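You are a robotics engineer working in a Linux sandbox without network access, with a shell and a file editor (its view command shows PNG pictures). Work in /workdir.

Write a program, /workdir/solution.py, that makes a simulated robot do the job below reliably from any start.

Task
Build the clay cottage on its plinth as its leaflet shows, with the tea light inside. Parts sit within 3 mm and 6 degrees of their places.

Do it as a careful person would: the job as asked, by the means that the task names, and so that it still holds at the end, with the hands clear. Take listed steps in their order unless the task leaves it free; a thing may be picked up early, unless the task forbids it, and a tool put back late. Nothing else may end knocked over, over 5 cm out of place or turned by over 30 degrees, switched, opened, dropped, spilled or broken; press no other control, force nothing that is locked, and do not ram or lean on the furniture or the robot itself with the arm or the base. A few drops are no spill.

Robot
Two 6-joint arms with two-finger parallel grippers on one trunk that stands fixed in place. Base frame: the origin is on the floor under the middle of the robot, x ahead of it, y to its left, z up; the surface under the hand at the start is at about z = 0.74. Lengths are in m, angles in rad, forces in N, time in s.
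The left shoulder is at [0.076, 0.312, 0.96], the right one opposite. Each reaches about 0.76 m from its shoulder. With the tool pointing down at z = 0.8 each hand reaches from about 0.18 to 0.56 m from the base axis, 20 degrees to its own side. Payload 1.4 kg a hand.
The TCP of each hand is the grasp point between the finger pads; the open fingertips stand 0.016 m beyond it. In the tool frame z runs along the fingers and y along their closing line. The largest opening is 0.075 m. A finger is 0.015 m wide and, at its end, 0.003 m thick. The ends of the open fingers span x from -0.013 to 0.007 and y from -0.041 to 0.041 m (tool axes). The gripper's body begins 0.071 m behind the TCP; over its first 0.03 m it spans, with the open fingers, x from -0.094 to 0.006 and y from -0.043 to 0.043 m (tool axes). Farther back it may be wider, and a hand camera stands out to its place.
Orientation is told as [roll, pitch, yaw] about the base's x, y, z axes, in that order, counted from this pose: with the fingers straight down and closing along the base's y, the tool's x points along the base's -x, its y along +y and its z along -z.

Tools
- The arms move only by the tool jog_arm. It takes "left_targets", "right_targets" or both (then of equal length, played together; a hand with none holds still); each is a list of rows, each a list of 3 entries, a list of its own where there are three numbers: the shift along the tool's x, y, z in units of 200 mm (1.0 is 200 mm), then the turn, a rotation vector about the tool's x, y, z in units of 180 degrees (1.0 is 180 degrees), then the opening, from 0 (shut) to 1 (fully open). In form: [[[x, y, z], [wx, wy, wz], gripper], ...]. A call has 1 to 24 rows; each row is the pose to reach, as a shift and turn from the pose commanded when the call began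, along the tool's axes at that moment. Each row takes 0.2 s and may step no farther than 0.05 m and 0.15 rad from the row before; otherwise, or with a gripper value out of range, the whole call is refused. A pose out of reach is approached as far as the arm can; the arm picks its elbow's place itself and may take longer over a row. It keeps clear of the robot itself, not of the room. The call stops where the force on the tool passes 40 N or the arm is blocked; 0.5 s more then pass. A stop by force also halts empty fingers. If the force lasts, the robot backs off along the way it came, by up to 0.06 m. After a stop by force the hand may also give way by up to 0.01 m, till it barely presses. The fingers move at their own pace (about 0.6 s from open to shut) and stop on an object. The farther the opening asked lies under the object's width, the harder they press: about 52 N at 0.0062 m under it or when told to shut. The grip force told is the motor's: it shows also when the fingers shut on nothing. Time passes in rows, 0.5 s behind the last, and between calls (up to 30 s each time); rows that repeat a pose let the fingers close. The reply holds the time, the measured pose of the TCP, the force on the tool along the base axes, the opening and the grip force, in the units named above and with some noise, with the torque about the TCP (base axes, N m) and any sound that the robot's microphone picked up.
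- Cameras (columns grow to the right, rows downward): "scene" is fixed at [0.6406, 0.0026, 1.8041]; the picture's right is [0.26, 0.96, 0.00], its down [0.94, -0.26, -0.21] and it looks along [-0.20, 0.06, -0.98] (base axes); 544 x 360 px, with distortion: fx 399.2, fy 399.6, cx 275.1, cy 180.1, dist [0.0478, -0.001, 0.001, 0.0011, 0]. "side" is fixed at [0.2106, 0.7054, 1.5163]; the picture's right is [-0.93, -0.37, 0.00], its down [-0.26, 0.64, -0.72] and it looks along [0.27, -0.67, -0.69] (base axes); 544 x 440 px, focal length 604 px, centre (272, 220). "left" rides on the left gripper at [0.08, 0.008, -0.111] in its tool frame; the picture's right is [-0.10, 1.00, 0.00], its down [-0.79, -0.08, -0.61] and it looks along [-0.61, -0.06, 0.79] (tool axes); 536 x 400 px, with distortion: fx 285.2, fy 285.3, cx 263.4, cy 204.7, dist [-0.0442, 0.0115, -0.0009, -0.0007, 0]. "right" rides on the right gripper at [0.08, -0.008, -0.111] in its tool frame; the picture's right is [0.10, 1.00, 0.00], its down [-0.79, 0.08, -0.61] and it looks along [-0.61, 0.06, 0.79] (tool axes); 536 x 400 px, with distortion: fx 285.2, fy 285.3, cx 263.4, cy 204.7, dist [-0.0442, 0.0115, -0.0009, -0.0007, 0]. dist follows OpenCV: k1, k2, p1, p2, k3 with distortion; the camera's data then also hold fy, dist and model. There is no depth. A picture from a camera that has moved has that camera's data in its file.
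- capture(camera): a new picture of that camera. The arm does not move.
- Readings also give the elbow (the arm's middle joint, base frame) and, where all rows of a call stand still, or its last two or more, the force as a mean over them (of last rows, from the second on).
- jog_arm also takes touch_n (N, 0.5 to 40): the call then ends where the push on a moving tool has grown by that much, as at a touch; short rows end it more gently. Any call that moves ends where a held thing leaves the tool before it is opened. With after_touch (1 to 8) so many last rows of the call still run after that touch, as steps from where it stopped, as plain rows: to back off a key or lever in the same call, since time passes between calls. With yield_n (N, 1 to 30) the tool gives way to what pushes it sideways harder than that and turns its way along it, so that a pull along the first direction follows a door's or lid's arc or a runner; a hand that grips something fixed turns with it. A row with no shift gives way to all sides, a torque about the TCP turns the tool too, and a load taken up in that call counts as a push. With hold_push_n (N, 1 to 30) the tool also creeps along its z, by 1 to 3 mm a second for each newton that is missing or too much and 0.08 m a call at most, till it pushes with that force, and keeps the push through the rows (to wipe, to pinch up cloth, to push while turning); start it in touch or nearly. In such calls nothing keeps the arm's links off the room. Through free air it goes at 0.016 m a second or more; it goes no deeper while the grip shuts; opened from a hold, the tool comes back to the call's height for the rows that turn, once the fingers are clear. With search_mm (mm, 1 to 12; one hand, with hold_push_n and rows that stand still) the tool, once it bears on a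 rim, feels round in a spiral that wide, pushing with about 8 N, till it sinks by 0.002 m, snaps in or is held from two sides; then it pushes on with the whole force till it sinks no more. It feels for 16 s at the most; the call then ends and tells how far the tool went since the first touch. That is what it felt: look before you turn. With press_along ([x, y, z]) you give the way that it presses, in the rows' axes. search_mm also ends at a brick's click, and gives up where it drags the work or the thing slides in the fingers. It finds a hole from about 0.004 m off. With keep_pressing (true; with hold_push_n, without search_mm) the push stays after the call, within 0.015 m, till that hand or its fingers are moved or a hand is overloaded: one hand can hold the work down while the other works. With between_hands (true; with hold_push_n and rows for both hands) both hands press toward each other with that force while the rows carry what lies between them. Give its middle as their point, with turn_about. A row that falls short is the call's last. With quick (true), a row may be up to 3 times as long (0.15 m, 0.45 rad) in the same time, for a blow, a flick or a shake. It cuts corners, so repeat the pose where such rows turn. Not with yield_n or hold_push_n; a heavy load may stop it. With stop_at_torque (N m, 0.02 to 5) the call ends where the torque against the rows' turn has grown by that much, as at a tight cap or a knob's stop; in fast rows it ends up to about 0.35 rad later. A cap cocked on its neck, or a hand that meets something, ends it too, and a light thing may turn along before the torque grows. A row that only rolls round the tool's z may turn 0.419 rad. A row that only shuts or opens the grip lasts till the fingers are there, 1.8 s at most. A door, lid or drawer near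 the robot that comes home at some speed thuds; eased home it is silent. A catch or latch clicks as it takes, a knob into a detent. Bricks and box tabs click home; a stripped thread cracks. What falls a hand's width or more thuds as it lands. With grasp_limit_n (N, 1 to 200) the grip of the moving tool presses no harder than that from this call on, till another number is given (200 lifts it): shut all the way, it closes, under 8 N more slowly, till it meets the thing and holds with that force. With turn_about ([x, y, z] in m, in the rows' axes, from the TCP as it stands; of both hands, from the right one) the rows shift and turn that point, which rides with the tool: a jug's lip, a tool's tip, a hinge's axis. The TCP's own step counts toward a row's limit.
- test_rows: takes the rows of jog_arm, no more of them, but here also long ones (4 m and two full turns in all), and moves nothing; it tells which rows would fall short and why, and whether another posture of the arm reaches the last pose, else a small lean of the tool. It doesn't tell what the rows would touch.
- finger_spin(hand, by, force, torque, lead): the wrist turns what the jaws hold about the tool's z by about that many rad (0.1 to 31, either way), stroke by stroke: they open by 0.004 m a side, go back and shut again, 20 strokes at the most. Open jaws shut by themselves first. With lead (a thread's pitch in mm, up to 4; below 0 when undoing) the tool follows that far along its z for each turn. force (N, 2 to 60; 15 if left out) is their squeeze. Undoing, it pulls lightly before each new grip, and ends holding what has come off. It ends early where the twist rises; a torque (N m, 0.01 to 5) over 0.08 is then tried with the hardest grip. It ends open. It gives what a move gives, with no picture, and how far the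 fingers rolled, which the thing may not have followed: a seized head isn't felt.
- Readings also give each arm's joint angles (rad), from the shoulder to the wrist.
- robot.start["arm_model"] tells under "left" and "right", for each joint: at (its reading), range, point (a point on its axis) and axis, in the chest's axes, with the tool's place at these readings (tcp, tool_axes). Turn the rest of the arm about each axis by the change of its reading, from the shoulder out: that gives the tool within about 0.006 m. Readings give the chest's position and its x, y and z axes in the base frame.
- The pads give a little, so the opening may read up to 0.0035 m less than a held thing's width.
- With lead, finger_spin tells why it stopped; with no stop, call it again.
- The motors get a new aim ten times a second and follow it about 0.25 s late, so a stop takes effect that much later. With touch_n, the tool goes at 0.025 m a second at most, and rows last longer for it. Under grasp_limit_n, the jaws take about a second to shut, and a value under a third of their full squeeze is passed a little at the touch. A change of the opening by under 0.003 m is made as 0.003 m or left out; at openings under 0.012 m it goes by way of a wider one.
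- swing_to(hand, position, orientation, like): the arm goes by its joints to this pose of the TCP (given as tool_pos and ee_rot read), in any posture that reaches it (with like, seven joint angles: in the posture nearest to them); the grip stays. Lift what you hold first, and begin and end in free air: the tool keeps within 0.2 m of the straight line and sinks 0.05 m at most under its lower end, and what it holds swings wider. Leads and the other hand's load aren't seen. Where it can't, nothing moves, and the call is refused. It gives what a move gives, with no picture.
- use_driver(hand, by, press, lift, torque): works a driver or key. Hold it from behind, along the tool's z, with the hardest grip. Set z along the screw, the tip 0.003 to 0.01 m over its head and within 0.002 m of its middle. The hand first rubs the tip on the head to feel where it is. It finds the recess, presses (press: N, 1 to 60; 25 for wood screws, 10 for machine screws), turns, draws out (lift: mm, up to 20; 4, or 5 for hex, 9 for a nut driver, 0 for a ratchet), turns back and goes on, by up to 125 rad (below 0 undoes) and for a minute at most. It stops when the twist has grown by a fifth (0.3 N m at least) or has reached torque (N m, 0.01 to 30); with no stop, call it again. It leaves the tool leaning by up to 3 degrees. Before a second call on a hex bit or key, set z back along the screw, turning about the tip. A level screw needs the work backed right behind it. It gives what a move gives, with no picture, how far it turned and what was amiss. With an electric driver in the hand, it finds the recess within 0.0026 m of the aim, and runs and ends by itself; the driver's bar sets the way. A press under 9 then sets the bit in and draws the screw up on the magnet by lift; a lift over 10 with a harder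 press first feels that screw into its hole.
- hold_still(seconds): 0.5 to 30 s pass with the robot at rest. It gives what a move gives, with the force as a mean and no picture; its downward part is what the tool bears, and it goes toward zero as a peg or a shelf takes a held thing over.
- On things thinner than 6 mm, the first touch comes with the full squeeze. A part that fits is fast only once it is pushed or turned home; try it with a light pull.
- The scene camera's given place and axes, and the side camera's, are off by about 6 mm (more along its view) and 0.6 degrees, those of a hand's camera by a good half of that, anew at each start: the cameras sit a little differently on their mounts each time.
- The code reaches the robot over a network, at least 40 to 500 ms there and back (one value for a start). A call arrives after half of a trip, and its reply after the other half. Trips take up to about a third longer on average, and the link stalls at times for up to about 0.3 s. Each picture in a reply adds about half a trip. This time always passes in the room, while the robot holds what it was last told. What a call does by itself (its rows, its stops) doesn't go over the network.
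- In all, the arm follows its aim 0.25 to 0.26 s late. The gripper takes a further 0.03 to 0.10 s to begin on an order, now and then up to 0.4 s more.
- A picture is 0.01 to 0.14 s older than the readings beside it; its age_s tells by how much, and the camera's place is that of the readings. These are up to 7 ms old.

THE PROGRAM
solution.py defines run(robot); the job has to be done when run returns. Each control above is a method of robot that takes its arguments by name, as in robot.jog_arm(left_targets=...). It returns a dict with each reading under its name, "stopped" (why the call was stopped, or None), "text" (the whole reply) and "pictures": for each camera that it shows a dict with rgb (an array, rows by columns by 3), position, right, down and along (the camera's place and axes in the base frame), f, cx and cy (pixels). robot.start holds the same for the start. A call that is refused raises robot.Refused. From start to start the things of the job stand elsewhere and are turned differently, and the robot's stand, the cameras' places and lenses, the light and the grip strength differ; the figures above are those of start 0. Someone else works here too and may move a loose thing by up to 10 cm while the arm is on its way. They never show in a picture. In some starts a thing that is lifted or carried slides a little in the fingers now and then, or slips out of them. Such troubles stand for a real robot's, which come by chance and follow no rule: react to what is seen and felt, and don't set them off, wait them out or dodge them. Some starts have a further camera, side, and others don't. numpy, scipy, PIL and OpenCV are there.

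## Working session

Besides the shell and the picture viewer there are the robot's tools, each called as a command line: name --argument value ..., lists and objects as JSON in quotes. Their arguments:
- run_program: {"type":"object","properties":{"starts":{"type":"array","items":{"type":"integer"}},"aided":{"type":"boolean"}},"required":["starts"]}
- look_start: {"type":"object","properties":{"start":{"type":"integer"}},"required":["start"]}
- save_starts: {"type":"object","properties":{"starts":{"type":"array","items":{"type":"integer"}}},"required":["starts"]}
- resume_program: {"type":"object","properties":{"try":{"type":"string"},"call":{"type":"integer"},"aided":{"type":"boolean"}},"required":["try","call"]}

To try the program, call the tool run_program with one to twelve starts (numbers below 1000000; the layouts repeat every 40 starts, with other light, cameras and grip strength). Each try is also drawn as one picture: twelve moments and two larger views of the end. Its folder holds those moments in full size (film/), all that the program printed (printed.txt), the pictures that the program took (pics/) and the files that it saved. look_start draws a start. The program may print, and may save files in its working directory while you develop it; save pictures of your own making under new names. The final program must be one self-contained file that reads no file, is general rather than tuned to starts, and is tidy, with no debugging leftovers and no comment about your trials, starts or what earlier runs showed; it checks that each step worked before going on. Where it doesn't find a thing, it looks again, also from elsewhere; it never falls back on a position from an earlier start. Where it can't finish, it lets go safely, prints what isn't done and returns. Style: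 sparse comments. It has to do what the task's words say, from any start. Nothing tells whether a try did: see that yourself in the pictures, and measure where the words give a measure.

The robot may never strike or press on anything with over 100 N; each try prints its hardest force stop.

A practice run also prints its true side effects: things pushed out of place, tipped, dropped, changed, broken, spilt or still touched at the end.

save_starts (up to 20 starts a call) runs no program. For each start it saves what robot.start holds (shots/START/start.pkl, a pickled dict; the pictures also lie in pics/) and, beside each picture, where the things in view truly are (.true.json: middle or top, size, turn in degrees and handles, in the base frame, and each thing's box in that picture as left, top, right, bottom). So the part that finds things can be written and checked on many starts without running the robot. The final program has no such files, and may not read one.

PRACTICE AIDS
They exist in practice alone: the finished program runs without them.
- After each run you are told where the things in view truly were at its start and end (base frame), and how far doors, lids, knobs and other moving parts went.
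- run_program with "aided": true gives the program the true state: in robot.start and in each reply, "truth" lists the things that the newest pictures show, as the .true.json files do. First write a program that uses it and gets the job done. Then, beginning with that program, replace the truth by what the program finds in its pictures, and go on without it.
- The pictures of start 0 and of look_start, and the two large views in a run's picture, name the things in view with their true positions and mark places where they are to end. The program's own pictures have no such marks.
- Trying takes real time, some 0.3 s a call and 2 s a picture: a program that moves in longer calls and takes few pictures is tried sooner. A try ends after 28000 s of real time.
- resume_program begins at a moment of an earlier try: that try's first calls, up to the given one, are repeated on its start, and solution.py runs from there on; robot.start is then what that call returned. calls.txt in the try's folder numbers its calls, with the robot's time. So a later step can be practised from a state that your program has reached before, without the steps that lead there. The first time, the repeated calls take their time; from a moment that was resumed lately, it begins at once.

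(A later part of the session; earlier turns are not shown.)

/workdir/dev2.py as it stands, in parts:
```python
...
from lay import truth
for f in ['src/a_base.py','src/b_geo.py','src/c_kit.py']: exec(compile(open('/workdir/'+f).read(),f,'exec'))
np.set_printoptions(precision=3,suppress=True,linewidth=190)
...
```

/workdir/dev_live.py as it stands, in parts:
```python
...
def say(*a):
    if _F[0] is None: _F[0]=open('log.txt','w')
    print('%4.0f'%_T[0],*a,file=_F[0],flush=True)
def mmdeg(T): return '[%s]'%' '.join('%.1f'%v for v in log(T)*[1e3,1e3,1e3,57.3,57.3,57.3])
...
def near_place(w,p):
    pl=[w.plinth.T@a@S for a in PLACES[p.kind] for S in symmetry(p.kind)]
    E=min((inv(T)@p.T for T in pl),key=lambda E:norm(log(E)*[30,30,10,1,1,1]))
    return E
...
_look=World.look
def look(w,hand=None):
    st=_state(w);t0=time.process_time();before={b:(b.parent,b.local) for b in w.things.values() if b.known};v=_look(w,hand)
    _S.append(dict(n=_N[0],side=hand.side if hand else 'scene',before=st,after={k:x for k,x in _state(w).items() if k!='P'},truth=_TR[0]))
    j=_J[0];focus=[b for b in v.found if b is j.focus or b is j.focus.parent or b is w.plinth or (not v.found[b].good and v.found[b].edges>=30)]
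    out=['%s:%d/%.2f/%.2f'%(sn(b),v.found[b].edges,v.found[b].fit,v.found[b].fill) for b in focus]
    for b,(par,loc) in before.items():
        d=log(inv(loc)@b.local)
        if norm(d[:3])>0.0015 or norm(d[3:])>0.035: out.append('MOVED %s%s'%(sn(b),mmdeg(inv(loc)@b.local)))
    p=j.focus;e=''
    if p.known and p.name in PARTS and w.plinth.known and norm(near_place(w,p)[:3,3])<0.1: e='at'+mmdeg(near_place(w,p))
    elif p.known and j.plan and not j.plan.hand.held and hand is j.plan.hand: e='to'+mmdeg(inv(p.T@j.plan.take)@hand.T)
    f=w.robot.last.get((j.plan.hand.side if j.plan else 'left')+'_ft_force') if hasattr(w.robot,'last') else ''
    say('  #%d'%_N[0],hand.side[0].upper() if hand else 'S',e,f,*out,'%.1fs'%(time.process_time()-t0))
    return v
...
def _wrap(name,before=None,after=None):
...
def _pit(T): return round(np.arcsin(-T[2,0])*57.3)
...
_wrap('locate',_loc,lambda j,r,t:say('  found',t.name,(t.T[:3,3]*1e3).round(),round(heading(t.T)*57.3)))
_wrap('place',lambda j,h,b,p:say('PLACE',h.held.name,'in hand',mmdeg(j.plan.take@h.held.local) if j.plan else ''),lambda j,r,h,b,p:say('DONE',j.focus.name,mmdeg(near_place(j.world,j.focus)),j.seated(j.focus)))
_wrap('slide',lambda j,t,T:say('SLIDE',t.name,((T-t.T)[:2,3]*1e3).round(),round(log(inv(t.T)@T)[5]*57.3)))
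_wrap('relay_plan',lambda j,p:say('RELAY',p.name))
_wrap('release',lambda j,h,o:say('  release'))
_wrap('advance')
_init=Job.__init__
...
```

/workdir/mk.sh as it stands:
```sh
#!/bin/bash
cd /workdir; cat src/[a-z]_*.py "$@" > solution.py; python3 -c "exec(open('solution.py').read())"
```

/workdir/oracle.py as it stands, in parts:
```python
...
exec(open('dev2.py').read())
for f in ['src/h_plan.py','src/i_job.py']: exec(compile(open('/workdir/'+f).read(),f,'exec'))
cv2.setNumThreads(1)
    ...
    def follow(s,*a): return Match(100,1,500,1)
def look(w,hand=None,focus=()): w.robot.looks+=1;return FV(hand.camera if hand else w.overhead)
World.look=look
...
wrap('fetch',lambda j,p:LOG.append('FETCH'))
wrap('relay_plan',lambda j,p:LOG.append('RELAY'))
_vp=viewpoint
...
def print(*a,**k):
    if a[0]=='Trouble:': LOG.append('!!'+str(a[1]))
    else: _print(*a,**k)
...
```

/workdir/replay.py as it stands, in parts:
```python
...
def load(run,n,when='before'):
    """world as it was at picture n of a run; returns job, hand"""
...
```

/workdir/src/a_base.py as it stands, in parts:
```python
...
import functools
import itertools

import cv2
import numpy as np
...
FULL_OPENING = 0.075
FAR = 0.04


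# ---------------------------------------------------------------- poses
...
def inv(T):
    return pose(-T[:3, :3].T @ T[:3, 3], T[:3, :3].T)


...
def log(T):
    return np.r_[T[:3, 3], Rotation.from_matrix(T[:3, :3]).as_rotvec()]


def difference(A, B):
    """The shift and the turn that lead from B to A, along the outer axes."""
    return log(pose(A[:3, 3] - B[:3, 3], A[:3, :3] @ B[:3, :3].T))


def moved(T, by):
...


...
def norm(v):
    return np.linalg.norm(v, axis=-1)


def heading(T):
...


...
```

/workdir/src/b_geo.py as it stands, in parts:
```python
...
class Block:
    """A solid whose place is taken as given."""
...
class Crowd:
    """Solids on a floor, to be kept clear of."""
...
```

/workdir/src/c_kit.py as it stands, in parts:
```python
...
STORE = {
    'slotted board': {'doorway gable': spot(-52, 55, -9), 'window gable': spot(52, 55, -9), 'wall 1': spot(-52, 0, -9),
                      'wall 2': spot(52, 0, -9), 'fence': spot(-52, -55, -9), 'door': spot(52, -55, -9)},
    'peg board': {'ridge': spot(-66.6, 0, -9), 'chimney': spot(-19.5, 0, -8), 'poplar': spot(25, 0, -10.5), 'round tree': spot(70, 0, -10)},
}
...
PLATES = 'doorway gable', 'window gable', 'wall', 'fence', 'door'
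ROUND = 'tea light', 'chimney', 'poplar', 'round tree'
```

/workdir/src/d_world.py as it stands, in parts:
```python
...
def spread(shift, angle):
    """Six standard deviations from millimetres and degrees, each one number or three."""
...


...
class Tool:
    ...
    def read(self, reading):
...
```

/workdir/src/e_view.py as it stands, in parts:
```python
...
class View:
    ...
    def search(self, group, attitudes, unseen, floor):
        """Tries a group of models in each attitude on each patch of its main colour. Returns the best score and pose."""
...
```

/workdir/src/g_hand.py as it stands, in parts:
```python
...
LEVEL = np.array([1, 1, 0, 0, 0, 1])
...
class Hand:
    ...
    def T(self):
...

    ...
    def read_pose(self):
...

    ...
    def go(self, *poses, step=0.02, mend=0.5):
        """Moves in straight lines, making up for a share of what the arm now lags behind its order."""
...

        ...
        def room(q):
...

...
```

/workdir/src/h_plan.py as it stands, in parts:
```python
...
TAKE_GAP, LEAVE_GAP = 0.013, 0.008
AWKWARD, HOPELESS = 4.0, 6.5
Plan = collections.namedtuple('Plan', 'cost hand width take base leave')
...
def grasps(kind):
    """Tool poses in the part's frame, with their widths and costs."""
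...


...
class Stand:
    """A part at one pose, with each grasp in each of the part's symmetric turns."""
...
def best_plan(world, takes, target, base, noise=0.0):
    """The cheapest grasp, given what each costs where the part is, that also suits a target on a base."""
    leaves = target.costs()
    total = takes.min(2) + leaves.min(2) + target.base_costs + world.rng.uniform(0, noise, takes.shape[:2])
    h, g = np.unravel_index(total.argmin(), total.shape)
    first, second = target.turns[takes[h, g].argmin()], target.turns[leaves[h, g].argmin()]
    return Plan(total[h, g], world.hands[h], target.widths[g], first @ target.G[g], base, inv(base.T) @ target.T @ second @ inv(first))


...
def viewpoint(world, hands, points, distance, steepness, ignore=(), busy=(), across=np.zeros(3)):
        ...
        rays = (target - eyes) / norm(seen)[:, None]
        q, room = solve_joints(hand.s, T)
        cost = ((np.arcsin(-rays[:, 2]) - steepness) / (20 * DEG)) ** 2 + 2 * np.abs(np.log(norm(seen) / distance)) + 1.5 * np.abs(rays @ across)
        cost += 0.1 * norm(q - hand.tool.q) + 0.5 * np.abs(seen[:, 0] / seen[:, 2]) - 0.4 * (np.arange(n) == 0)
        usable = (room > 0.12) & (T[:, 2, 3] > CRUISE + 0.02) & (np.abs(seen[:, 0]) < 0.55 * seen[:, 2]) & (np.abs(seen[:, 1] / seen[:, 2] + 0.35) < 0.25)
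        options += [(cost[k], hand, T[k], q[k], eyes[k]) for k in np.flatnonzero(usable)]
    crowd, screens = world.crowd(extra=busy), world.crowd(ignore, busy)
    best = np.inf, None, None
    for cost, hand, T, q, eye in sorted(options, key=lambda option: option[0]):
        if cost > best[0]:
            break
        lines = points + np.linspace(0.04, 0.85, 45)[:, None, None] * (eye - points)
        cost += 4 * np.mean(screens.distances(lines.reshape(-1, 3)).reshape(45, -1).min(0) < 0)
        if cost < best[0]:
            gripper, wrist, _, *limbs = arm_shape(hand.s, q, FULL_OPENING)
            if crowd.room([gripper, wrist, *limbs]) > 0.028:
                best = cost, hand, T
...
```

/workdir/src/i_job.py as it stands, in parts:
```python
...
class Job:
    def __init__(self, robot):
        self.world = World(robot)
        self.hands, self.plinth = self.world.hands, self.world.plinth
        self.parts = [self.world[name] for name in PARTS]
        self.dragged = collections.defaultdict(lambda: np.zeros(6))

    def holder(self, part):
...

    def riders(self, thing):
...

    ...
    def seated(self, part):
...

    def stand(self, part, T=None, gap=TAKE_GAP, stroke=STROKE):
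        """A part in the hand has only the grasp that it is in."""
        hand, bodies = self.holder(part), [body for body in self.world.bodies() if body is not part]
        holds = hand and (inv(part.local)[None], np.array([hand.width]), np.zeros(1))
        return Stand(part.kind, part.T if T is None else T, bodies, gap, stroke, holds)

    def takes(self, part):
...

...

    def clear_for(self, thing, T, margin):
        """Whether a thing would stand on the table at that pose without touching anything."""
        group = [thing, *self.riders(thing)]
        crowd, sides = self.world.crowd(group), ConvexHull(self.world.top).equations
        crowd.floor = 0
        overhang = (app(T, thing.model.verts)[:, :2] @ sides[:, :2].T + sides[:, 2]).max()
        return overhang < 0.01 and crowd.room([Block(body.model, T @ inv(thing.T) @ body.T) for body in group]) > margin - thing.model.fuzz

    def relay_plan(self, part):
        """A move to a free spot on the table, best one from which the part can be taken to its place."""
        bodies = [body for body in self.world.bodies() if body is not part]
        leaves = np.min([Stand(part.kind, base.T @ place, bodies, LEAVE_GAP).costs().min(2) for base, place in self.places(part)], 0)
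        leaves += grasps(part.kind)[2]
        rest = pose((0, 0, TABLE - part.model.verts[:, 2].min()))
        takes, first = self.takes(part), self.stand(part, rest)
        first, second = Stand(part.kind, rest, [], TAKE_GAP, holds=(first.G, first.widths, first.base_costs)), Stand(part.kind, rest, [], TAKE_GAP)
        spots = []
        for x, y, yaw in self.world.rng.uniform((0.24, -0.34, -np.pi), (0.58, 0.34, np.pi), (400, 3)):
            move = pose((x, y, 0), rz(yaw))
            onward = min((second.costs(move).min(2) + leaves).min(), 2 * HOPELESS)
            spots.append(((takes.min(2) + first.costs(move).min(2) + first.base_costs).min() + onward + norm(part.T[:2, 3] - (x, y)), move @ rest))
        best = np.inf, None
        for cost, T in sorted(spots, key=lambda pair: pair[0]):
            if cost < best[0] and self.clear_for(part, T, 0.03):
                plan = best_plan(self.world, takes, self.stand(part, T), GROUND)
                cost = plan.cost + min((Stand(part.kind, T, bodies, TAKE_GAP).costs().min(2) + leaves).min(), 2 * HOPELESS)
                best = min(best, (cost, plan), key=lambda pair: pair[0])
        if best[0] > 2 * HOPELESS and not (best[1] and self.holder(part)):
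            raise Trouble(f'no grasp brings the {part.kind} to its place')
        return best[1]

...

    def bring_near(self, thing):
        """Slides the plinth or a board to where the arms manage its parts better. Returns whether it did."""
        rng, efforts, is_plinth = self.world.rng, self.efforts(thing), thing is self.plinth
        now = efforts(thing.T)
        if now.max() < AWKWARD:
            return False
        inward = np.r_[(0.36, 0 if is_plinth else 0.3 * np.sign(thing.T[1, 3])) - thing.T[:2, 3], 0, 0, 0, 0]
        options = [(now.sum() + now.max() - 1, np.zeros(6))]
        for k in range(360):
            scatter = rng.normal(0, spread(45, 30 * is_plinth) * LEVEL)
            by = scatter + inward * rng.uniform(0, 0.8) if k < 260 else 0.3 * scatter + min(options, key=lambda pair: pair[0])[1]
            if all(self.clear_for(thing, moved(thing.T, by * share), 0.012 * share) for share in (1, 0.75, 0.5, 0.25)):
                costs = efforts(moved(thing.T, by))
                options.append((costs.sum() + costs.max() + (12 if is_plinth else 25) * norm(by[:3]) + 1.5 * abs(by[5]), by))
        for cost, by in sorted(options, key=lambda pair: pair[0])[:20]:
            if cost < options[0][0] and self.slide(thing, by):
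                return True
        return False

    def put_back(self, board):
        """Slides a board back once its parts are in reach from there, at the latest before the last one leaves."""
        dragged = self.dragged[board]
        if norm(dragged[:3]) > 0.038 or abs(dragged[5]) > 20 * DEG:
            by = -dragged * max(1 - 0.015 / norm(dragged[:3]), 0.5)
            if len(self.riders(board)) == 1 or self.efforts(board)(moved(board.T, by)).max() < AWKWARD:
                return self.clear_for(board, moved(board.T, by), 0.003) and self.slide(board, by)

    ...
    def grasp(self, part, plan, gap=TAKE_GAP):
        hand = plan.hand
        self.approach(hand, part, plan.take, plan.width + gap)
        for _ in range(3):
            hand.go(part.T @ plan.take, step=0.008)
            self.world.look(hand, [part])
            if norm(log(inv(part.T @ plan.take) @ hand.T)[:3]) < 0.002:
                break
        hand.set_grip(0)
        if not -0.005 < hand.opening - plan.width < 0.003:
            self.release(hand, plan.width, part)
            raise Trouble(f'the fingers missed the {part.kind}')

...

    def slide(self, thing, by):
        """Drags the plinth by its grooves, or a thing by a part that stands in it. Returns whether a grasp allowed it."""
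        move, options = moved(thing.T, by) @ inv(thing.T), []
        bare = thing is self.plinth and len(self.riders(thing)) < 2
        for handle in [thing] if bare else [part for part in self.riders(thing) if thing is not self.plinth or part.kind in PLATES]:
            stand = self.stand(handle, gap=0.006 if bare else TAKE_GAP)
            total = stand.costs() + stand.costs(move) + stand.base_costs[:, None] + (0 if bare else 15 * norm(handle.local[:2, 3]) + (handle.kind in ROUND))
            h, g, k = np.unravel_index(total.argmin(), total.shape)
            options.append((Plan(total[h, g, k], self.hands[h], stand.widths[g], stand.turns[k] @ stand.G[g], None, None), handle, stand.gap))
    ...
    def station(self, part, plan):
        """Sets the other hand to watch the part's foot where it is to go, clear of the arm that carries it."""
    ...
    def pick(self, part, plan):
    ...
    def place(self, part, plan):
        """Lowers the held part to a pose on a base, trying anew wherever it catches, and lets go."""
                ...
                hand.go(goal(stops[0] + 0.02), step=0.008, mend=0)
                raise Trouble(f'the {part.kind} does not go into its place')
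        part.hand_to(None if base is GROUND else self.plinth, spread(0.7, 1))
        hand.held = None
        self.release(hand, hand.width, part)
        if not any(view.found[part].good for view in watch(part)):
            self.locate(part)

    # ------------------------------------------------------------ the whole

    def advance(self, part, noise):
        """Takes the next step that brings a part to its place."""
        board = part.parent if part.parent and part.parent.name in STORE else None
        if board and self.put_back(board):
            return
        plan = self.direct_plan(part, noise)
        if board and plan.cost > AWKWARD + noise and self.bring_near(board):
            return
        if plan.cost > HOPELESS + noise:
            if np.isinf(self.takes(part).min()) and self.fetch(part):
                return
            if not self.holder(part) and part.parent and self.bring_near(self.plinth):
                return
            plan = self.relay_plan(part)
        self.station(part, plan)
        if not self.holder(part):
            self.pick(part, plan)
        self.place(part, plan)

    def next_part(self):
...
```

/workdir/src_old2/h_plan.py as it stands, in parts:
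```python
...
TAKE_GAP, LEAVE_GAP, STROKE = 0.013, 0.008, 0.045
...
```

```bash
cd /workdir && python3 - <<'E'
def sub(p,a,b,n=1):
    s=open(p).read();assert s.count(a)>=1,(p,a);open(p,'w').write(s.replace(a,b) if n==0 else s.replace(a,b,n))
p='src/i_job.py'
sub(p,'''    def clear_for(self, thing, T, margin):
        """Whether a thing would stand on the table at that pose without touching anything."""
        group = [thing, *self.riders(thing)]
        crowd, sides = self.world.crowd(group), ConvexHull(self.world.top).equations
''','''    def clear_for(self, thing, T, margin, ignore=(), extra=()):
        """Whether a thing would stand on the table at that pose without touching anything."""
        group = [thing, *self.riders(thing)]
        crowd, sides = self.world.crowd([*group, *ignore], extra), ConvexHull(self.world.top).equations
''')
sub(p,'def relay_plan(self, part):','def relay_plan(self, part, reserved=()):')
sub(p,'self.clear_for(part, T, 0.03):\n                plan','self.clear_for(part, T, 0.03, extra=reserved):\n                plan')
sub(p,'''        if best[0] > 2 * HOPELESS and not (best[1] and self.holder(part)):''','''        if best[0] > 2 * HOPELESS and not (best[1] and (reserved or self.holder(part))):''')
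s=open(p).read()
a=s.index('    def bring_near');b=s.index('    def put_back')
s=s[:a]+'''    def bring_near(self, thing):
        """Slides the plinth or a board to where the arms manage its parts better, loose parts making way. Returns whether it did."""
        rng, efforts, is_plinth = self.world.rng, self.efforts(thing), thing is self.plinth
        now = efforts(thing.T)
        if now.max() < AWKWARD:
            return False
        loose = [part for part in self.riders(None) if part.known and self.takes(part).min() < AWKWARD]
        inward = np.r_[(0.36, 0 if is_plinth else 0.3 * np.sign(thing.T[1, 3])) - thing.T[:2, 3], 0, 0, 0, 0]
        options = [(now.sum() + now.max() - 1.5, np.zeros(6), [], [])]
        for k in range(400):
            scatter = rng.normal(0, spread(45, 30 * is_plinth) * LEVEL)
            by = scatter + inward * rng.uniform(0, 1) if k < 280 else 0.3 * scatter + min(options, key=first)[1]
            way = [Block(thing.model, moved(thing.T, by * share)) for share in (1, 0.75, 0.5, 0.25)]
            if all(self.clear_for(thing, block.T, margin, loose) for block, margin in zip(way, (0.014, 0.01, 0.007, 0.003))):
                costs, blocking = efforts(way[0].T), [part for part in loose if Crowd(way, 0).room([part]) < 0.02]
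                trouble = (12 if is_plinth else 25) * norm(by[:3]) + 1.5 * abs(by[5]) + 3 * len(blocking)
                options.append((costs.sum() + costs.max() + trouble, by, way, blocking))
        for cost, by, way, blocking in sorted(options, key=first)[:20]:
            if cost < options[0][0] and self.handle_for(thing, by):
                for part in blocking:
                    self.carry(part, self.relay_plan(part, way))
                return self.slide(thing, by)
        return False

'''+s[b:]
a=s.index('    def slide');b=s.index('        hand = plan.hand\n        self.grasp(handle, plan, gap)')
s=s[:a]+'''    def handle_for(self, thing, by):
        """How to hold a thing to slide it so: the plinth by its grooves while they are free, else by a part that stands in it."""
        move, options = moved(thing.T, by) @ inv(thing.T), []
        bare = thing is self.plinth and len(self.riders(thing)) < 2
        for handle in [thing] if bare else [part for part in self.riders(thing) if thing is not self.plinth or part.kind in PLATES]:
            stand = self.stand(handle, gap=0.006 if bare else TAKE_GAP)
            total = stand.costs() + stand.costs(move) + stand.base_costs[:, None] + (0 if bare else 15 * norm(handle.local[:2, 3]) + (handle.kind in ROUND))
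            h, g, k = np.unravel_index(total.argmin(), total.shape)
            options.append((Plan(total[h, g, k], self.hands[h], stand.widths[g], stand.turns[k] @ stand.G[g], None, None), handle, stand.gap))
        return min((option for option in options if np.isfinite(option[0].cost)), key=lambda option: option[0].cost, default=None)

    def slide(self, thing, by):
        """Drags the plinth or a board over the table. Returns whether a grasp allowed it."""
        if not (hold := self.handle_for(thing, by)):
            return False
        plan, handle, gap = hold
'''+s[b:]
s=s.replace('key=lambda pair: pair[0]','key=first').replace("key=lambda option: option[0])","key=first)")
s=s.replace('''            plan = self.relay_plan(part)
        self.station(part, plan)
        if not self.holder(part):
            self.pick(part, plan)
        self.place(part, plan)
''','''            plan = self.relay_plan(part)
        self.carry(part, plan)
''')
s=s.replace('''    # ------------------------------------------------------------ the whole
''','''    def carry(self, part, plan):
        self.station(part, plan)
        if not self.holder(part):
            self.pick(part, plan)
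        self.place(part, plan)

    # ------------------------------------------------------------ the whole
''')
s=s.replace('''        takes, first = self.takes(part), self.stand(part, rest)
        first, second = Stand(part.kind, rest, [], TAKE_GAP, holds=(first.G, first.widths, first.base_costs)), Stand(part.kind, rest, [], TAKE_GAP)''',
'''        takes, holds = self.takes(part), self.holds(part)
        arriving, leaving = Stand(part.kind, rest, [], TAKE_GAP, holds=holds), Stand(part.kind, rest, [], TAKE_GAP)''')
s=s.replace('second.costs(move)','leaving.costs(move)').replace('first.costs(move).min(2) + first.base_costs','arriving.costs(move).min(2) + arriving.base_costs')
s=s.replace('''    def stand(self, part, T=None, gap=TAKE_GAP, stroke=STROKE):
        """A part in the hand has only the grasp that it is in."""
        hand, bodies = self.holder(part), [body for body in self.world.bodies() if body is not part]
        holds = hand and (inv(part.local)[None], np.array([hand.width]), np.zeros(1))
        return Stand(part.kind, part.T if T is None else T, bodies, gap, stroke, holds)
''','''    def holds(self, part):
        """A part in the hand has only the grasp that it is in."""
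        hand = self.holder(part)
        return (inv(part.local)[None], np.array([hand.width]), np.zeros(1)) if hand else grasps(part.kind)

    def stand(self, part, T=None, gap=TAKE_GAP, stroke=STROKE):
        bodies = [body for body in self.world.bodies() if body is not part]
        return Stand(part.kind, part.T if T is None else T, bodies, gap, stroke, self.holds(part))
''')
s=s.replace('''        self.bring_near(self.plinth)
        tries,''','''        tries,''')
s=s.replace('''        board = part.parent if part.parent and part.parent.name in STORE else None
''','''        if len(self.riders(self.plinth)) < 2 and not self.holder(part) and self.slides < 3 and self.bring_near(self.plinth):
            self.slides += 1
            return
        board = next((self.world[name] for name in STORE if part.parent is self.world[name]), None)
''')
s=s.replace("        self.dragged = collections","        self.slides = 0\n        self.dragged = collections")
open(p,'w').write(s)
sub('src/a_base.py','import itertools\n','import itertools\nimport operator\n')
sub('src/a_base.py','FAR = 0.04\n','FAR = 0.04\nfirst = operator.itemgetter(0)\n')
sub('src/h_plan.py','''    first, second = target.turns[takes[h, g].argmin()], target.turns[leaves[h, g].argmin()]
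    return Plan(total[h, g], world.hands[h], target.widths[g], first @ target.G[g], base, inv(base.T) @ target.T @ second @ inv(first))''',
'''    here, there = target.turns[takes[h, g].argmin()], target.turns[leaves[h, g].argmin()]
    return Plan(total[h, g], world.hands[h], target.widths[g], here @ target.G[g], base, inv(base.T) @ target.T @ there @ inv(here))''')
sub('src/h_plan.py','key=lambda option: option[0])','key=first)')
p='dev_live.py'
sub(p,'def look(w,hand=None):','def look(w,hand=None,focus=()):')
sub(p,'v=_look(w,hand)','v=_look(w,hand,focus)')
sub(p,"truth=_TR[0]))","truth=_TR[0],focus=[getattr(b,'name',None) for b in focus]))")
sub(p,"j=_J[0];focus=[b for b in v.found if b is j.focus or b is j.focus.parent or b is w.plinth or (not v.found[b].good and v.found[b].edges>=30)]","j=_J[0];focus=[b for b in v.found if b is j.focus or b is j.focus.parent or b is w.plinth or (not v.found[b].good and v.found[b].edges>=100)]")
sub(p,"    f=w.robot.last.get((j.plan.hand.side if j.plan else 'left')+'_ft_force') if hasattr(w.robot,'last') else ''\n","    f='lag%s'%(difference(hand.read_pose(),hand.order)[:3]*1e3) if j.plan and hand is j.plan.hand else ''\n")
sub(p,"*out,'%.1fs'%(time.process_time()-t0))","*out)")
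sub(p,"lambda j,h,b,p:say('PLACE',h.held.name,'in hand',mmdeg(j.plan.take@h.held.local) if j.plan else ''),lambda j,r,h,b,p:say('DONE',j.focus.name,mmdeg(near_place(j.world,j.focus)),j.seated(j.focus)))","lambda j,p,plan:(setattr(j,'focus',p),setattr(j,'plan',plan),say('PLACE',p.name,'in hand',mmdeg(plan.take@p.local),'pitch',_pit(plan.base.T@plan.leave@plan.take))),lambda j,r,p,plan:say('DONE',p.name,mmdeg(near_place(j.world,p)),j.seated(p)))")
sub(p,"lambda j,t,T:say('SLIDE',t.name,((T-t.T)[:2,3]*1e3).round(),round(log(inv(t.T)@T)[5]*57.3)))","lambda j,t,by:say('SLIDE',t.name,(t.T[:2,3]*1e3).round(),round(heading(t.T)*57.3),'by',(by[:2]*1e3).round(),round(by[5]*57.3)))\n_wrap('fetch',lambda j,p:(setattr(j,'focus',p),say('FETCH',p.name,(p.T[:3,3]*1e3).round())))\n_wrap('station',lambda j,p,plan:(setattr(j,'focus',p),setattr(j,'plan',None)))")
sub(p,"lambda j,p:say('RELAY',p.name)","lambda j,p,*a:say('RELAY',p.name)")
sub(p,"lambda j,h,o:say('  release')","lambda j,*a:say('  release')")
sub(p,"_wrap('advance')","_wrap('advance');_wrap('recover')")
sub('oracle.py',"lambda j,p:LOG.append('RELAY')","lambda j,p,*a:LOG.append('RELAY')")
E
grep -n "first" src/*.py | grep -v "key=first" | cut -c1-140; timeout 280 python3 oracle.py '[13]' | cut -c1-700 & timeout 280 python3 oracle.py '[28]' | cut -c1-700; wait
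```

```text
src/a_base.py:24:first = operator.itemgetter(0)
src/b_geo.py:45:        first = len(self.verts)
src/b_geo.py:47:        self.solids.append(slice(first, len(self.verts)))
src/d_world.py:18:        first = len(self.P)
src/d_world.py:20:        self.P[first:, first:] = np.diag(np.square(sd))
src/d_world.py:22:        return slice(first, len(self.P))
src/e_view.py:201:        """Fits a body, coarsely at first where its place is in doubt."""
src/f_scene.py:64:        """Takes a picture and fits all that should show in it, the larger things first. Only those in focus may have move
src/f_scene.py:86:        """Learns from above where the table ends and what stands on it, the large things first."""
src/g_hand.py:73:        for first in range(0, len(orders), 24):
src/g_hand.py:74:            batch = list(zip(orders, grips))[first:first + 24]
src/i_job.py:413:        """A part in the hand, or else the nearest of the first step that isn't finished."""
13 OK cpu 60 sim 674 looks 247 calls 256 RELAY (NOWATCH) (NOWATCH) (NOWATCH) roo1:L1.3/8 SLIDE plin [-138, -3] -23 plih:R0.2/23 teat:L0.1/8 wine:L0.2/15 dooe:L0.1/8 wal2:L2.2/30 wal1:L2.1/30 door:L0.5/0 fene:L1.7/45 roo1:L0.5/-8>28 roo2:R0.7/38>3 ride:R1.1/8 chiy:R0.4/8 roue:R0.5/-8 popr:R0.3/0
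28 OK cpu 79 sim 807 looks 278 calls 306 RELAY teat:L0.1/8 SLIDE plin [-145, 34] -24 plih:R0.2/23 teat:R0.1/8 wine:R2.7/60 SLIDE slot [-91, 13] 0 door:L1.3/8 dooe:L0.3/8 wal2:L2.2/30 wal1:L2.1/30 SLIDE slot [76, -11] 0 fene:L1.2/8 door:L0.4/0 fene:L0.9/23 roo2:R0.6/23>-13 FETCH RELAY roo1:R1.9/45 roo1:R0.9/38>3 ride:R1.1/8 chiy:R0.4/8 popr:R0.3/0 roue:R0.5/8
```

```bash
cd /workdir && sed -i 's/key=first/key=cheapness/g; s/^first = operator/cheapness = operator/' src/*.py && ./mk.sh dev_live.py && python3 -c "import ast;ast.parse(open('solution.py').read())" && rm -rf /tmp/snap && mkdir /tmp/snap && (nohup python3 oracle.py 'range(0,40,2)' > /tmp/or1.txt 2>&1 & nohup python3 oracle.py 'range(1,40,2)' > /tmp/or2.txt 2>&1 &) ; sleep 3; echo ok
```

```text
ok
```

run_program --starts '[38,12,28,4,2,39]' --aided true

```text
start 38: the program ran to its end; ended at 1168 s after 921 calls; force stops 0; side effects: none; picture: runs/013_start38/film.png
truly, at the start (base frame, m): cottage plinth middle [0.367, 0.064, 0.747], turned 83.0 degrees; doorway gable middle [0.474, 0.376, 0.789], turned -77.0 degrees; window gable middle [0.498, 0.274, 0.789], turned -77.0 degrees; side wall middle [0.421, 0.363, 0.773], turned -77.0 degrees; side wall middle [0.444, 0.262, 0.773], turned -77.0 degrees; clay door middle [0.391, 0.249, 0.768], turned -77.0 degrees; clay fence middle [0.367, 0.35, 0.763], turned -77.0 degrees; roof half middle [0.559, -0.204, 0.752], turned 107.0 degrees; roof half middle [0.442, -0.173, 0.752], turned 177.0 degrees; roof ridge middle [0.309, -0.119, 0.756], turned -89.0 degrees; chimney middle [0.309, -0.166, 0.763], turned -89.0 degrees; poplar tree middle [0.31, -0.211, 0.78], turned -89.0 degrees; round tree middle [0.31, -0.256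, 0.766], turned -89.0 degrees; battery tea light middle [0.234, 0.114, 0.758], turned 120.0 degrees; peg board middle [0.31, -0.186, 0.747], turned -89.0 degrees; slotted board middle [0.433, 0.312, 0.747], turned -77.0 degrees
truly, at the end (base frame, m): cottage plinth middle [0.367, 0.064, 0.747], turned 83.0 degrees; doorway gable middle [0.388, 0.063, 0.789], turned -96.0 degrees; window gable middle [0.323, 0.07, 0.789], turned -96.0 degrees; side wall middle [0.359, 0.101, 0.773], turned -7.0 degrees; side wall middle [0.352, 0.032, 0.773], turned -7.0 degrees; clay door middle [0.404, 0.044, 0.768], turned -6.0 degrees; clay fence middle [0.412, 0.126, 0.763], turned -97.0 degrees; roof half middle [0.36, 0.096, 0.822], turned 84.0 degrees; roof half middle [0.354, 0.037, 0.822], turned -96.0 degrees; roof ridge middle [0.355, 0.067, 0.836], turned -97.0 degrees; chimney middle [0.356, 0.067, 0.855], turned -177.0 degrees; poplar tree middle [0.324, -0.01, 0.782], turned 124.0 degrees; round tree middle [0.35, 0.147, 0.768], turned -16.0 degrees; battery tea light middle [0.356, 0.066, 0.767], turned -175.0 degrees; clock movement middle [0.292, -0.461, 0.774], turned -98.0 degrees; clock case middle [0.399, -0.63, 0.755], turned -90.0 degrees
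Trouble: the wall does not go into its place
Trouble: the right arm was stopped on its way
Trouble: the roof does not go into its place

start 12: the program ran to its end; ended at 1658 s after 1261 calls; force stops 0; side effects: none; picture: runs/013_start12/film.png
truly, at the start (base frame, m): cottage plinth middle [0.52, 0.016, 0.747], turned -158.0 degrees; doorway gable middle [0.586, 0.31, 0.789], turned -90.0 degrees; window gable middle [0.586, 0.206, 0.789], turned -90.0 degrees; side wall middle [0.531, 0.31, 0.773], turned -90.0 degrees; side wall middle [0.531, 0.206, 0.773], turned -90.0 degrees; clay door middle [0.476, 0.207, 0.768], turned -90.0 degrees; clay fence middle [0.476, 0.311, 0.763], turned -90.0 degrees; roof half middle [0.585, -0.173, 0.752], turned 113.0 degrees; roof half middle [0.527, -0.299, 0.752], turned -151.0 degrees; roof ridge middle [0.403, -0.156, 0.756], turned -103.0 degrees; chimney middle [0.392, -0.202, 0.763], turned -103.0 degrees; poplar tree middle [0.383, -0.246, 0.78], turned -103.0 degrees; round tree middle [0.373, -0.29, 0.766], turned -103.0 degrees; battery tea light middle [0.302, 0.087, 0.758], turned -131.0 degrees; peg board middle [0.388, -0.221, 0.747], turned -103.0 degrees; slotted board middle [0.531, 0.258, 0.747], turned -90.0 degrees
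truly, at the end (base frame, m): cottage plinth middle [0.423, -0.034, 0.747], turned 161.0 degrees; doorway gable middle [0.428, -0.014, 0.789], turned 161.0 degrees; window gable middle [0.408, -0.076, 0.789], turned -19.0 degrees; side wall middle [0.386, -0.035, 0.773], turned 71.0 degrees; clay door middle [0.45, -0.002, 0.768], turned -107.0 degrees; clay fence middle [0.371, 0.023, 0.763], turned 161.0 degrees; roof half middle [0.446, -0.055, 0.822], turned -19.0 degrees; roof half middle [0.39, -0.035, 0.822], turned 161.0 degrees; roof ridge middle [0.419, -0.045, 0.836], turned -19.0 degrees; chimney middle [0.419, -0.044, 0.855], turned -78.0 degrees; poplar tree middle [0.488, -0.091, 0.782], turned 121.0 degrees; round tree middle [0.337, -0.034, 0.768], turned 141.0 degrees; battery tea light middle [0.419, -0.045, 0.767], turned -170.0 degrees; clock movement middle [0.392, -0.511, 0.774], turned -98.0 degrees; clock case middle [0.499, -0.68, 0.755], turned -90.0 degrees; sunflower dial middle [0.539, -0.465, 0.749], turned -80.0 degrees
Trouble: the fence does not go into its place
Trouble: the fence does not go into its place
Trouble: the roof does not go into its place
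Trouble: the roof does not go into its place
Trouble: the roof does not go into its place
Trouble: the roof does not go into its place
Trouble: the roof does not go into its place
Trouble: the roof does not go into its place

start 28: the program ran to its end; ended at 1193 s after 790 calls; force stops 0; side effects: ct door is still touched; ct door does not stay where it was left; picture: runs/013_start28/film.png
truly, at the start (base frame, m): cottage plinth middle [0.545, -0.058, 0.747], turned 1.0 degrees; doorway gable middle [0.641, 0.185, 0.789], turned -104.0 degrees; window gable middle [0.616, 0.083, 0.789], turned -104.0 degrees; side wall middle [0.588, 0.198, 0.773], turned -104.0 degrees; side wall middle [0.562, 0.097, 0.773], turned -104.0 degrees; clay door middle [0.509, 0.11, 0.768], turned -104.0 degrees; clay fence middle [0.534, 0.211, 0.763], turned -104.0 degrees; roof half middle [0.761, -0.376, 0.752], turned 126.0 degrees; roof half middle [0.544, -0.354, 0.752], turned 0.0 degrees; roof ridge middle [0.39, -0.209, 0.756], turned -73.0 degrees; chimney middle [0.403, -0.254, 0.763], turned -73.0 degrees; poplar tree middle [0.416, -0.297, 0.78], turned -73.0 degrees; round tree middle [0.429, -0.34, 0.766], turned -73.0 degrees; battery tea light middle [0.39, -0.027, 0.758], turned -22.0 degrees; clock movement middle [0.442, -0.611, 0.774], turned -98.0 degrees; peg board middle [0.409, -0.273, 0.747], turned -73.0 degrees
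truly, at the end (base frame, m): cottage plinth middle [0.444, -0.093, 0.747], turned -38.0 degrees; doorway gable middle [0.428, -0.115, 0.789], turned 142.0 degrees; window gable middle [0.472, -0.058, 0.789], turned 142.0 degrees; side wall middle [0.479, -0.104, 0.773], turned 52.0 degrees; side wall middle [0.425, -0.063, 0.773], turned -128.0 degrees; clay door middle [0.385, -0.099, 0.824], turned 53.0 degrees; clay fence middle [0.51, 0.209, 0.763], turned -101.0 degrees; roof half middle [0.761, -0.376, 0.752], turned 126.0 degrees; roof half middle [0.544, -0.354, 0.752], turned 0.0 degrees; roof ridge middle [0.39, -0.209, 0.756], turned -73.0 degrees; chimney middle [0.403, -0.254, 0.763], turned -73.0 degrees; poplar tree middle [0.416, -0.297, 0.78], turned -73.0 degrees; round tree middle [0.429, -0.34, 0.766], turned -73.0 degrees; battery tea light middle [0.451, -0.084, 0.767], turned 1.0 degrees; peg board middle [0.409, -0.273, 0.747], turned -73.0 degrees; slotted board middle [0.555, 0.148, 0.747], turned -101.0 degrees
Trouble: the window gable is not where it was
Trouble: the window gable is not where it was
Trouble: the window gable is not where it was
Trouble: the window gable is not where it was
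Trouble: the plinth is not where it was
Trouble: a pose is out of the left arm's reach
Trouble: a pose is out of the left arm's reach
Trouble: a pose is out of the left arm's reach
Trouble: a pose is out of the left arm's reach
Trouble: a pose is out of the left arm's reach
Trouble: a pose is out of the left arm's reach
Trouble: a pose is out of the left arm's reach
Trouble: a pose is out of the left arm's reach
in build
    hand.park()
    ~~~~~~~~~^^
  File "solution.py", line 1341, in park
    self.travel(self.home)
    ~~~~~~~~~~~^^^^^^^^^^^
  File "solution.py", line 1315, in travel
    raise Trouble(f'the {self.side} arm was stopped on its way')
<run_path>.Trouble: the left arm was stopped on its way

start 4: the program ran to its end; ended at 1077 s after 775 calls; force stops 0; side effects: none; picture: runs/013_start4/film.png
truly, at the start (base frame, m): cottage plinth middle [0.431, 0.072, 0.747], turned 100.0 degrees; doorway gable middle [0.532, 0.369, 0.789], turned -92.0 degrees; window gable middle [0.528, 0.265, 0.789], turned -92.0 degrees; side wall middle [0.477, 0.371, 0.773], turned -92.0 degrees; side wall middle [0.473, 0.267, 0.773], turned -92.0 degrees; clay door middle [0.418, 0.269, 0.768], turned -92.0 degrees; clay fence middle [0.423, 0.373, 0.763], turned -92.0 degrees; roof half middle [0.299, 0.012, 0.752], turned -178.0 degrees; roof half middle [0.593, -0.165, 0.752], turned -17.0 degrees; roof ridge middle [0.408, -0.125, 0.756], turned -113.0 degrees; chimney middle [0.39, -0.169, 0.763], turned -113.0 degrees; poplar tree middle [0.373, -0.21, 0.78], turned -113.0 degrees; round tree middle [0.355, -0.252, 0.766], turned -113.0 degrees; battery tea light middle [0.313, 0.243, 0.758], turned -27.0 degrees; peg board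 middle [0.382, -0.187, 0.747], turned -113.0 degrees; slotted board middle [0.475, 0.319, 0.747], turned -92.0 degrees
truly, at the end (base frame, m): cottage plinth middle [0.431, 0.072, 0.747], turned 100.0 degrees; doorway gable middle [0.456, 0.077, 0.789], turned -80.0 degrees; window gable middle [0.387, 0.065, 0.789], turned -80.0 degrees; side wall middle [0.413, 0.104, 0.773], turned -170.0 degrees; side wall middle [0.425, 0.037, 0.773], turned 10.0 degrees; clay door middle [0.473, 0.063, 0.768], turned -170.0 degrees; clay fence middle [0.457, 0.144, 0.763], turned 100.0 degrees; roof half middle [0.415, 0.1, 0.822], turned 100.0 degrees; roof half middle [0.425, 0.042, 0.822], turned -80.0 degrees; roof ridge middle [0.42, 0.065, 0.838], turned -80.0 degrees; chimney middle [0.422, 0.052, 0.853], turned -100.0 degrees; poplar tree middle [0.411, -0.012, 0.782], turned 80.0 degrees; round tree middle [0.39, 0.147, 0.768], turned -100.0 degrees; battery tea light middle [0.419, 0.071, 0.767], turned 93.0 degrees; clock movement middle [0.392, -0.461, 0.774], turned -98.0 degrees; clock case middle [0.499, -0.63, 0.755], turned -90.0 degrees

start 2: the program ran to its end; ended at 1206 s after 754 calls; force stops 0; side effects: none; picture: runs/013_start2/film.png
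truly, at the start (base frame, m): cottage plinth middle [0.397, 0.015, 0.747], turned 174.0 degrees; doorway gable middle [0.564, 0.32, 0.789], turned -81.0 degrees; window gable middle [0.58, 0.217, 0.789], turned -81.0 degrees; side wall middle [0.51, 0.312, 0.773], turned -81.0 degrees; side wall middle [0.526, 0.209, 0.773], turned -81.0 degrees; clay door middle [0.471, 0.201, 0.768], turned -81.0 degrees; clay fence middle [0.456, 0.304, 0.763], turned -81.0 degrees; roof half middle [0.576, -0.009, 0.752], turned -49.0 degrees; roof half middle [0.567, -0.308, 0.752], turned -116.0 degrees; roof ridge middle [0.391, -0.168, 0.756], turned -68.0 degrees; chimney middle [0.408, -0.212, 0.763], turned -68.0 degrees; poplar tree middle [0.425, -0.254, 0.78], turned -68.0 degrees; round tree middle [0.442, -0.296, 0.766], turned -68.0 degrees; battery tea light middle [0.304, 0.195, 0.758], turned -98.0 degrees; peg board middle [0.416, -0.23, 0.747], turned -68.0 degrees; slotted board middle [0.518, 0.26, 0.747], turned -81.0 degrees
truly, at the end (base frame, m): cottage plinth middle [0.397, 0.015, 0.747], turned 174.0 degrees; doorway gable middle [0.399, 0.036, 0.789], turned -7.0 degrees; window gable middle [0.392, -0.029, 0.789], turned -6.0 degrees; side wall middle [0.429, -0.001, 0.773], turned -97.0 degrees; side wall middle [0.362, 0.007, 0.773], turned -97.0 degrees; clay door middle [0.418, 0.052, 0.768], turned -96.0 degrees; clay fence middle [0.336, 0.06, 0.763], turned -6.0 degrees; roof half middle [0.425, 0.001, 0.822], turned -6.0 degrees; roof half middle [0.366, 0.005, 0.822], turned 174.0 degrees; roof ridge middle [0.396, 0.005, 0.836], turned -6.0 degrees; chimney middle [0.395, 0.005, 0.855], turned -127.0 degrees; poplar tree middle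 [0.425, -0.254, 0.78], turned -68.0 degrees; round tree middle [0.441, -0.296, 0.766], turned -68.0 degrees; battery tea light middle [0.395, 0.004, 0.767], turned 96.0 degrees; clock movement middle [0.392, -0.511, 0.774], turned -98.0 degrees; clock case middle [0.499, -0.68, 0.755], turned -90.0 degrees
Trouble: the ridge is nowhere to be seen
Trouble: the ridge is nowhere to be seen
Trouble: the ridge is nowhere to be seen
Trouble: the ridge is nowhere to be seen
Trouble: the ridge is nowhere to be seen
Trouble: the ridge is nowhere to be seen
Trouble: the ridge is nowhere to be seen

start 39: the program ran to its end; ended at 1052 s after 769 calls; force stops 5, the hardest at 45 N; side effects: ct roof0 is still touched; picture: runs/013_start39/film.png
truly, at the start (base frame, m): cottage plinth middle [0.47, 0.031, 0.747], turned 160.0 degrees; doorway gable middle [0.618, 0.326, 0.789], turned -85.0 degrees; window gable middle [0.627, 0.222, 0.789], turned -85.0 degrees; side wall middle [0.563, 0.321, 0.773], turned -85.0 degrees; side wall middle [0.572, 0.217, 0.773], turned -85.0 degrees; clay door middle [0.518, 0.212, 0.768], turned -85.0 degrees; clay fence middle [0.508, 0.316, 0.763], turned -85.0 degrees; roof half middle [0.652, -0.019, 0.752], turned -17.0 degrees; roof half middle [0.752, -0.237, 0.752], turned 20.0 degrees; roof ridge middle [0.466, -0.121, 0.756], turned -94.0 degrees; chimney middle [0.462, -0.167, 0.763], turned -94.0 degrees; poplar tree middle [0.459, -0.212, 0.78], turned -94.0 degrees; round tree middle [0.455, -0.257, 0.766], turned -94.0 degrees; battery tea light middle [0.426, 0.303, 0.758], turned 20.0 degrees; clock movement middle [0.442, -0.511, 0.774], turned -98.0 degrees; slotted board middle [0.568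, 0.269, 0.747], turned -85.0 degrees
truly, at the end (base frame, m): cottage plinth middle [0.396, 0.016, 0.747], turned 159.0 degrees; doorway gable middle [0.412, 0.032, 0.793], turned -21.0 degrees; window gable middle [0.379, -0.026, 0.789], turned -21.0 degrees; side wall middle [0.425, -0.009, 0.774], turned 69.0 degrees; side wall middle [0.359, 0.016, 0.773], turned -111.0 degrees; clay door middle [0.425, 0.048, 0.768], turned 69.0 degrees; clay fence middle [0.347, 0.075, 0.763], turned -21.0 degrees; roof half middle [0.243, -0.542, 0.973], turned 127.0 degrees; roof half middle [0.752, -0.237, 0.752], turned 20.0 degrees; roof ridge middle [0.466, -0.121, 0.756], turned -94.0 degrees; chimney middle [0.462, -0.167, 0.763], turned -94.0 degrees; poplar tree middle [0.459, -0.212, 0.78], turned -94.0 degrees; round tree middle [0.455, -0.257, 0.766], turned -94.0 degrees; battery tea light middle [0.392, 0.005, 0.767], turned 137.0 degrees; clock movement middle [0.442, -0.511, 0.774], turned -98.0 degrees; clock case middle [0.549, -0.68, 0.755], turned -90.0 degrees
Trouble: a pose is out of the left arm's reach
Trouble: the window gable is not where it was
Trouble: a pose is out of the left arm's reach
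Trouble: the roof does not go into its place
Trouble: the roof does not go into its place
Trouble: the left arm was stopped on its way
Trouble: the roof does not go into its place
Trouble: the right arm was stopped on its way
Trouble: the right arm was stopped on its way
Trouble: the right arm was stopped on its way
Trouble: the right arm was stopped on its way
```

View /workdir/runs/013_start38/film.png

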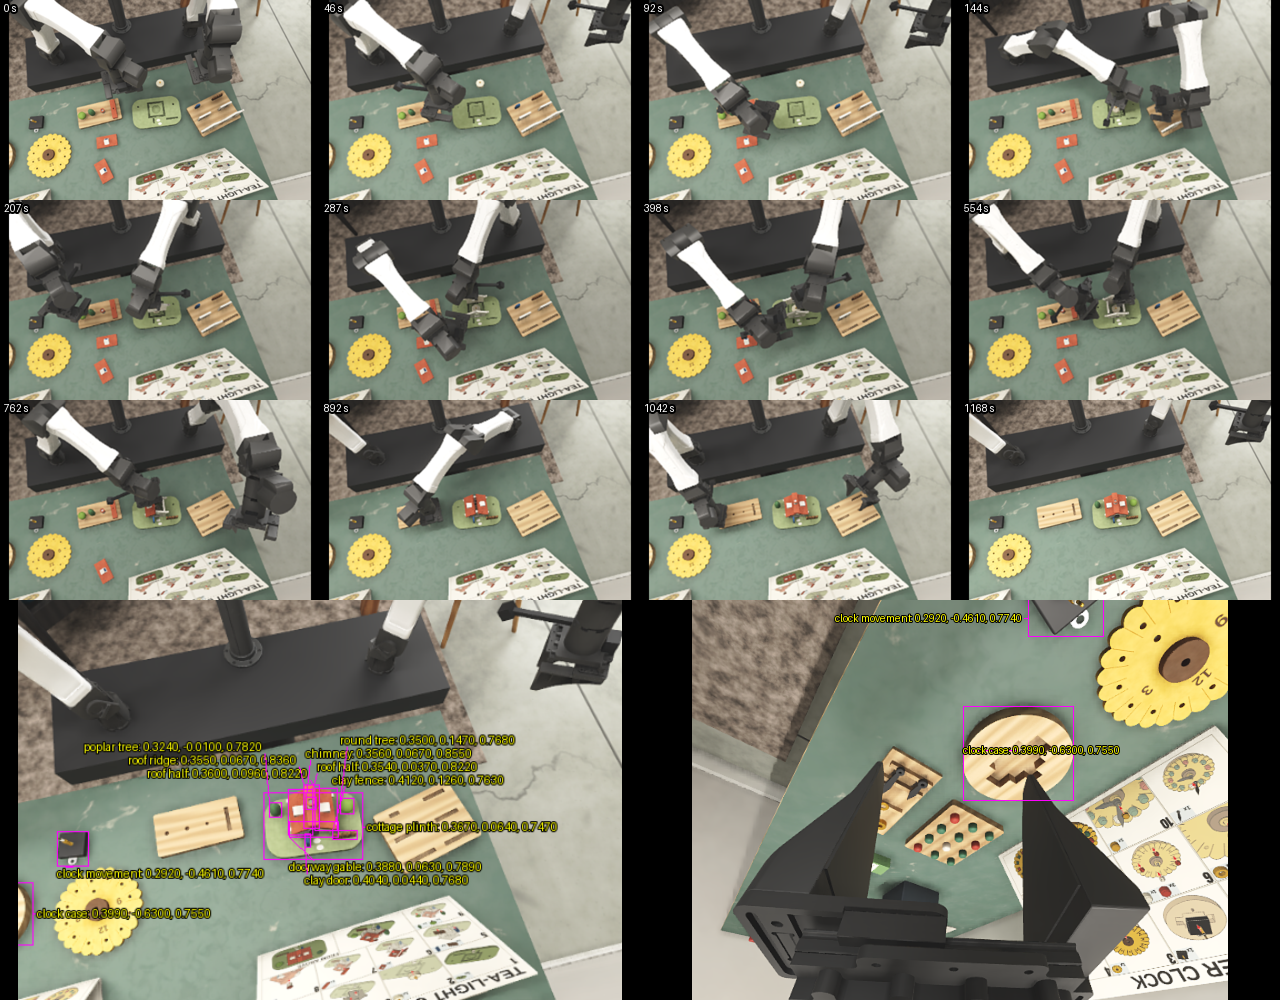

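```bash
cd /workdir
cat > summ.py <<'E'
import sys,re,glob
for d in sorted(glob.glob('/workdir/runs/%s*'%sys.argv[1])):
    out=[];first=None;last=0
    for l in open(d+'/log.txt'):
        w=l.split()
        if len(w)<2: continue
        m=re.search(r'#(\d+)',l)
        if m: last=int(m.group(1))
        if w[1]=='PLACE': first=last
        elif w[1]=='DONE': out.append('%s:%d%s'%(w[2][:4],(last-first-6)//4,'' if w[-1]=='True' else '~'))
        elif w[1]=='TROUBLE': out.append('[#%d %s]'%(last,' '.join(w[4:])[4:34]))
        elif w[1] in('SLIDE','FETCH','RELAY','HANDOVER','REFUSED'): out.append(w[1]+'#%d'%last)
        elif w[1]=='TEXT' and w[2]!='None': out.append('STOP#%d'%last)
        elif w[1]=='END': out.append(l.strip())
        elif 'Traceback' in l: out.append('CRASH')
    print(d.split('/')[-1],' '.join(out))
E
python3 summ.py 013
```

```text
013_start12 SLIDE#15 tea:1 SLIDE#36 wind:5 door:1 wall:2 wall:2 door:4 [#217 fence does not go into its pla] [#263 fence does not go into its pla] fenc:2~ fenc:1 [#347 roof does not go into its plac] [#393 roof does not go into its plac] [#439 roof does not go into its plac] [#485 roof does not go into its plac] [#531 roof does not go into its plac] [#577 roof does not go into its plac] roof:2 RELAY#593 roof:1~ roof:1 ridg:1 chim:1 roun:2 popl:1 1658 END real 2635 cpu 293 []
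013_start2 tea:3 door:3 wind:2 RELAY#84 wall:1~ wall:2 wall:2 fenc:5 door:2~ door:2 roof:1 roof:1 ridg:1 chim:1 ridg:1~ FETCH#299 [#310 ridge is nowhere to be seen] [#318 ridge is nowhere to be seen] [#326 ridge is nowhere to be seen] [#334 ridge is nowhere to be seen] [#342 ridge is nowhere to be seen] [#350 ridge is nowhere to be seen] [#358 ridge is nowhere to be seen] 1206 END real 1789 cpu 175 ['ridge', 'poplar', 'round tree']
013_start28 RELAY#15 tea:1~ SLIDE#34 SLIDE#41 tea:1 [#66 window gable is not where it w] [#71 window gable is not where it w] [#76 window gable is not where it w] [#81 window gable is not where it w] wind:5~ wind:3 SLIDE#141 door:2 wall:2 SLIDE#189 RELAY#194 wall:1~ RELAY#214 wall:1~ RELAY#233 wall:1~ RELAY#251 wall:1~ RELAY#269 wall:1~ RELAY#288 wall:1~ RELAY#306 wall:1~ wall:2 STOP#356 [#376 plinth is not where it was] [#376 se is out of the left arm's re] [#376 se is out of the left arm's re] [#376 se is out of the left arm's re] [#376 se is out of the left arm's re] [#376 se is out of the left arm's re] [#376 se is out of the left arm's re] [#376 se is out of the left arm's re] [#376 se is out of the left arm's re] CRASH 1193 END real 1882 cpu 258 ['fence', 'door', 'roof 1', 'roof 2', 'ridge', 'chimney', 'poplar', 'round tree']
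013_start38 tea:3 door:6 wind:1 [#149 wall does not go into its plac] [#149 right arm was stopped on its w] RELAY#150 wall:1~ wall:9 wall:3 fenc:2 door:2 [#334 roof does not go into its plac] roof:1 RELAY#346 roof:1~ roof:1 ridg:1 chim:1 popl:1 roun:5~ roun:1 1168 END real 1998 cpu 178 []
013_start39 SLIDE#15 tea:1 SLIDE#40 [#48 se is out of the left arm's re] [#54 window gable is not where it w] SLIDE#56 wind:1 door:1 SLIDE#93 [#97 se is out of the left arm's re] wall:2 SLIDE#121 wall:2 STOP#162 STOP#166 STOP#170 STOP#172 STOP#174 fenc:7 door:3 RELAY#214 roof:1~ [#282 roof does not go into its plac] [#328 roof does not go into its plac] [#328 left arm was stopped on its wa] [#374 roof does not go into its plac] [#375 right arm was stopped on its w] [#377 right arm was stopped on its w] [#379 right arm was stopped on its w] [#381 right arm was stopped on its w] 1052 END real 1812 cpu 226 ['roof 1', 'roof 2', 'ridge', 'chimney', 'poplar', 'round tree']
013_start4 tea:1 wind:1 door:1 wall:2 wall:6 door:2 fenc:4 roof:4 roof:1~ roof:1~ roof:2 ridg:2~ ridg:1 chim:1 roof:1 roun:1~ popl:1~ roun:1 1077 END real 1736 cpu 157 []
```

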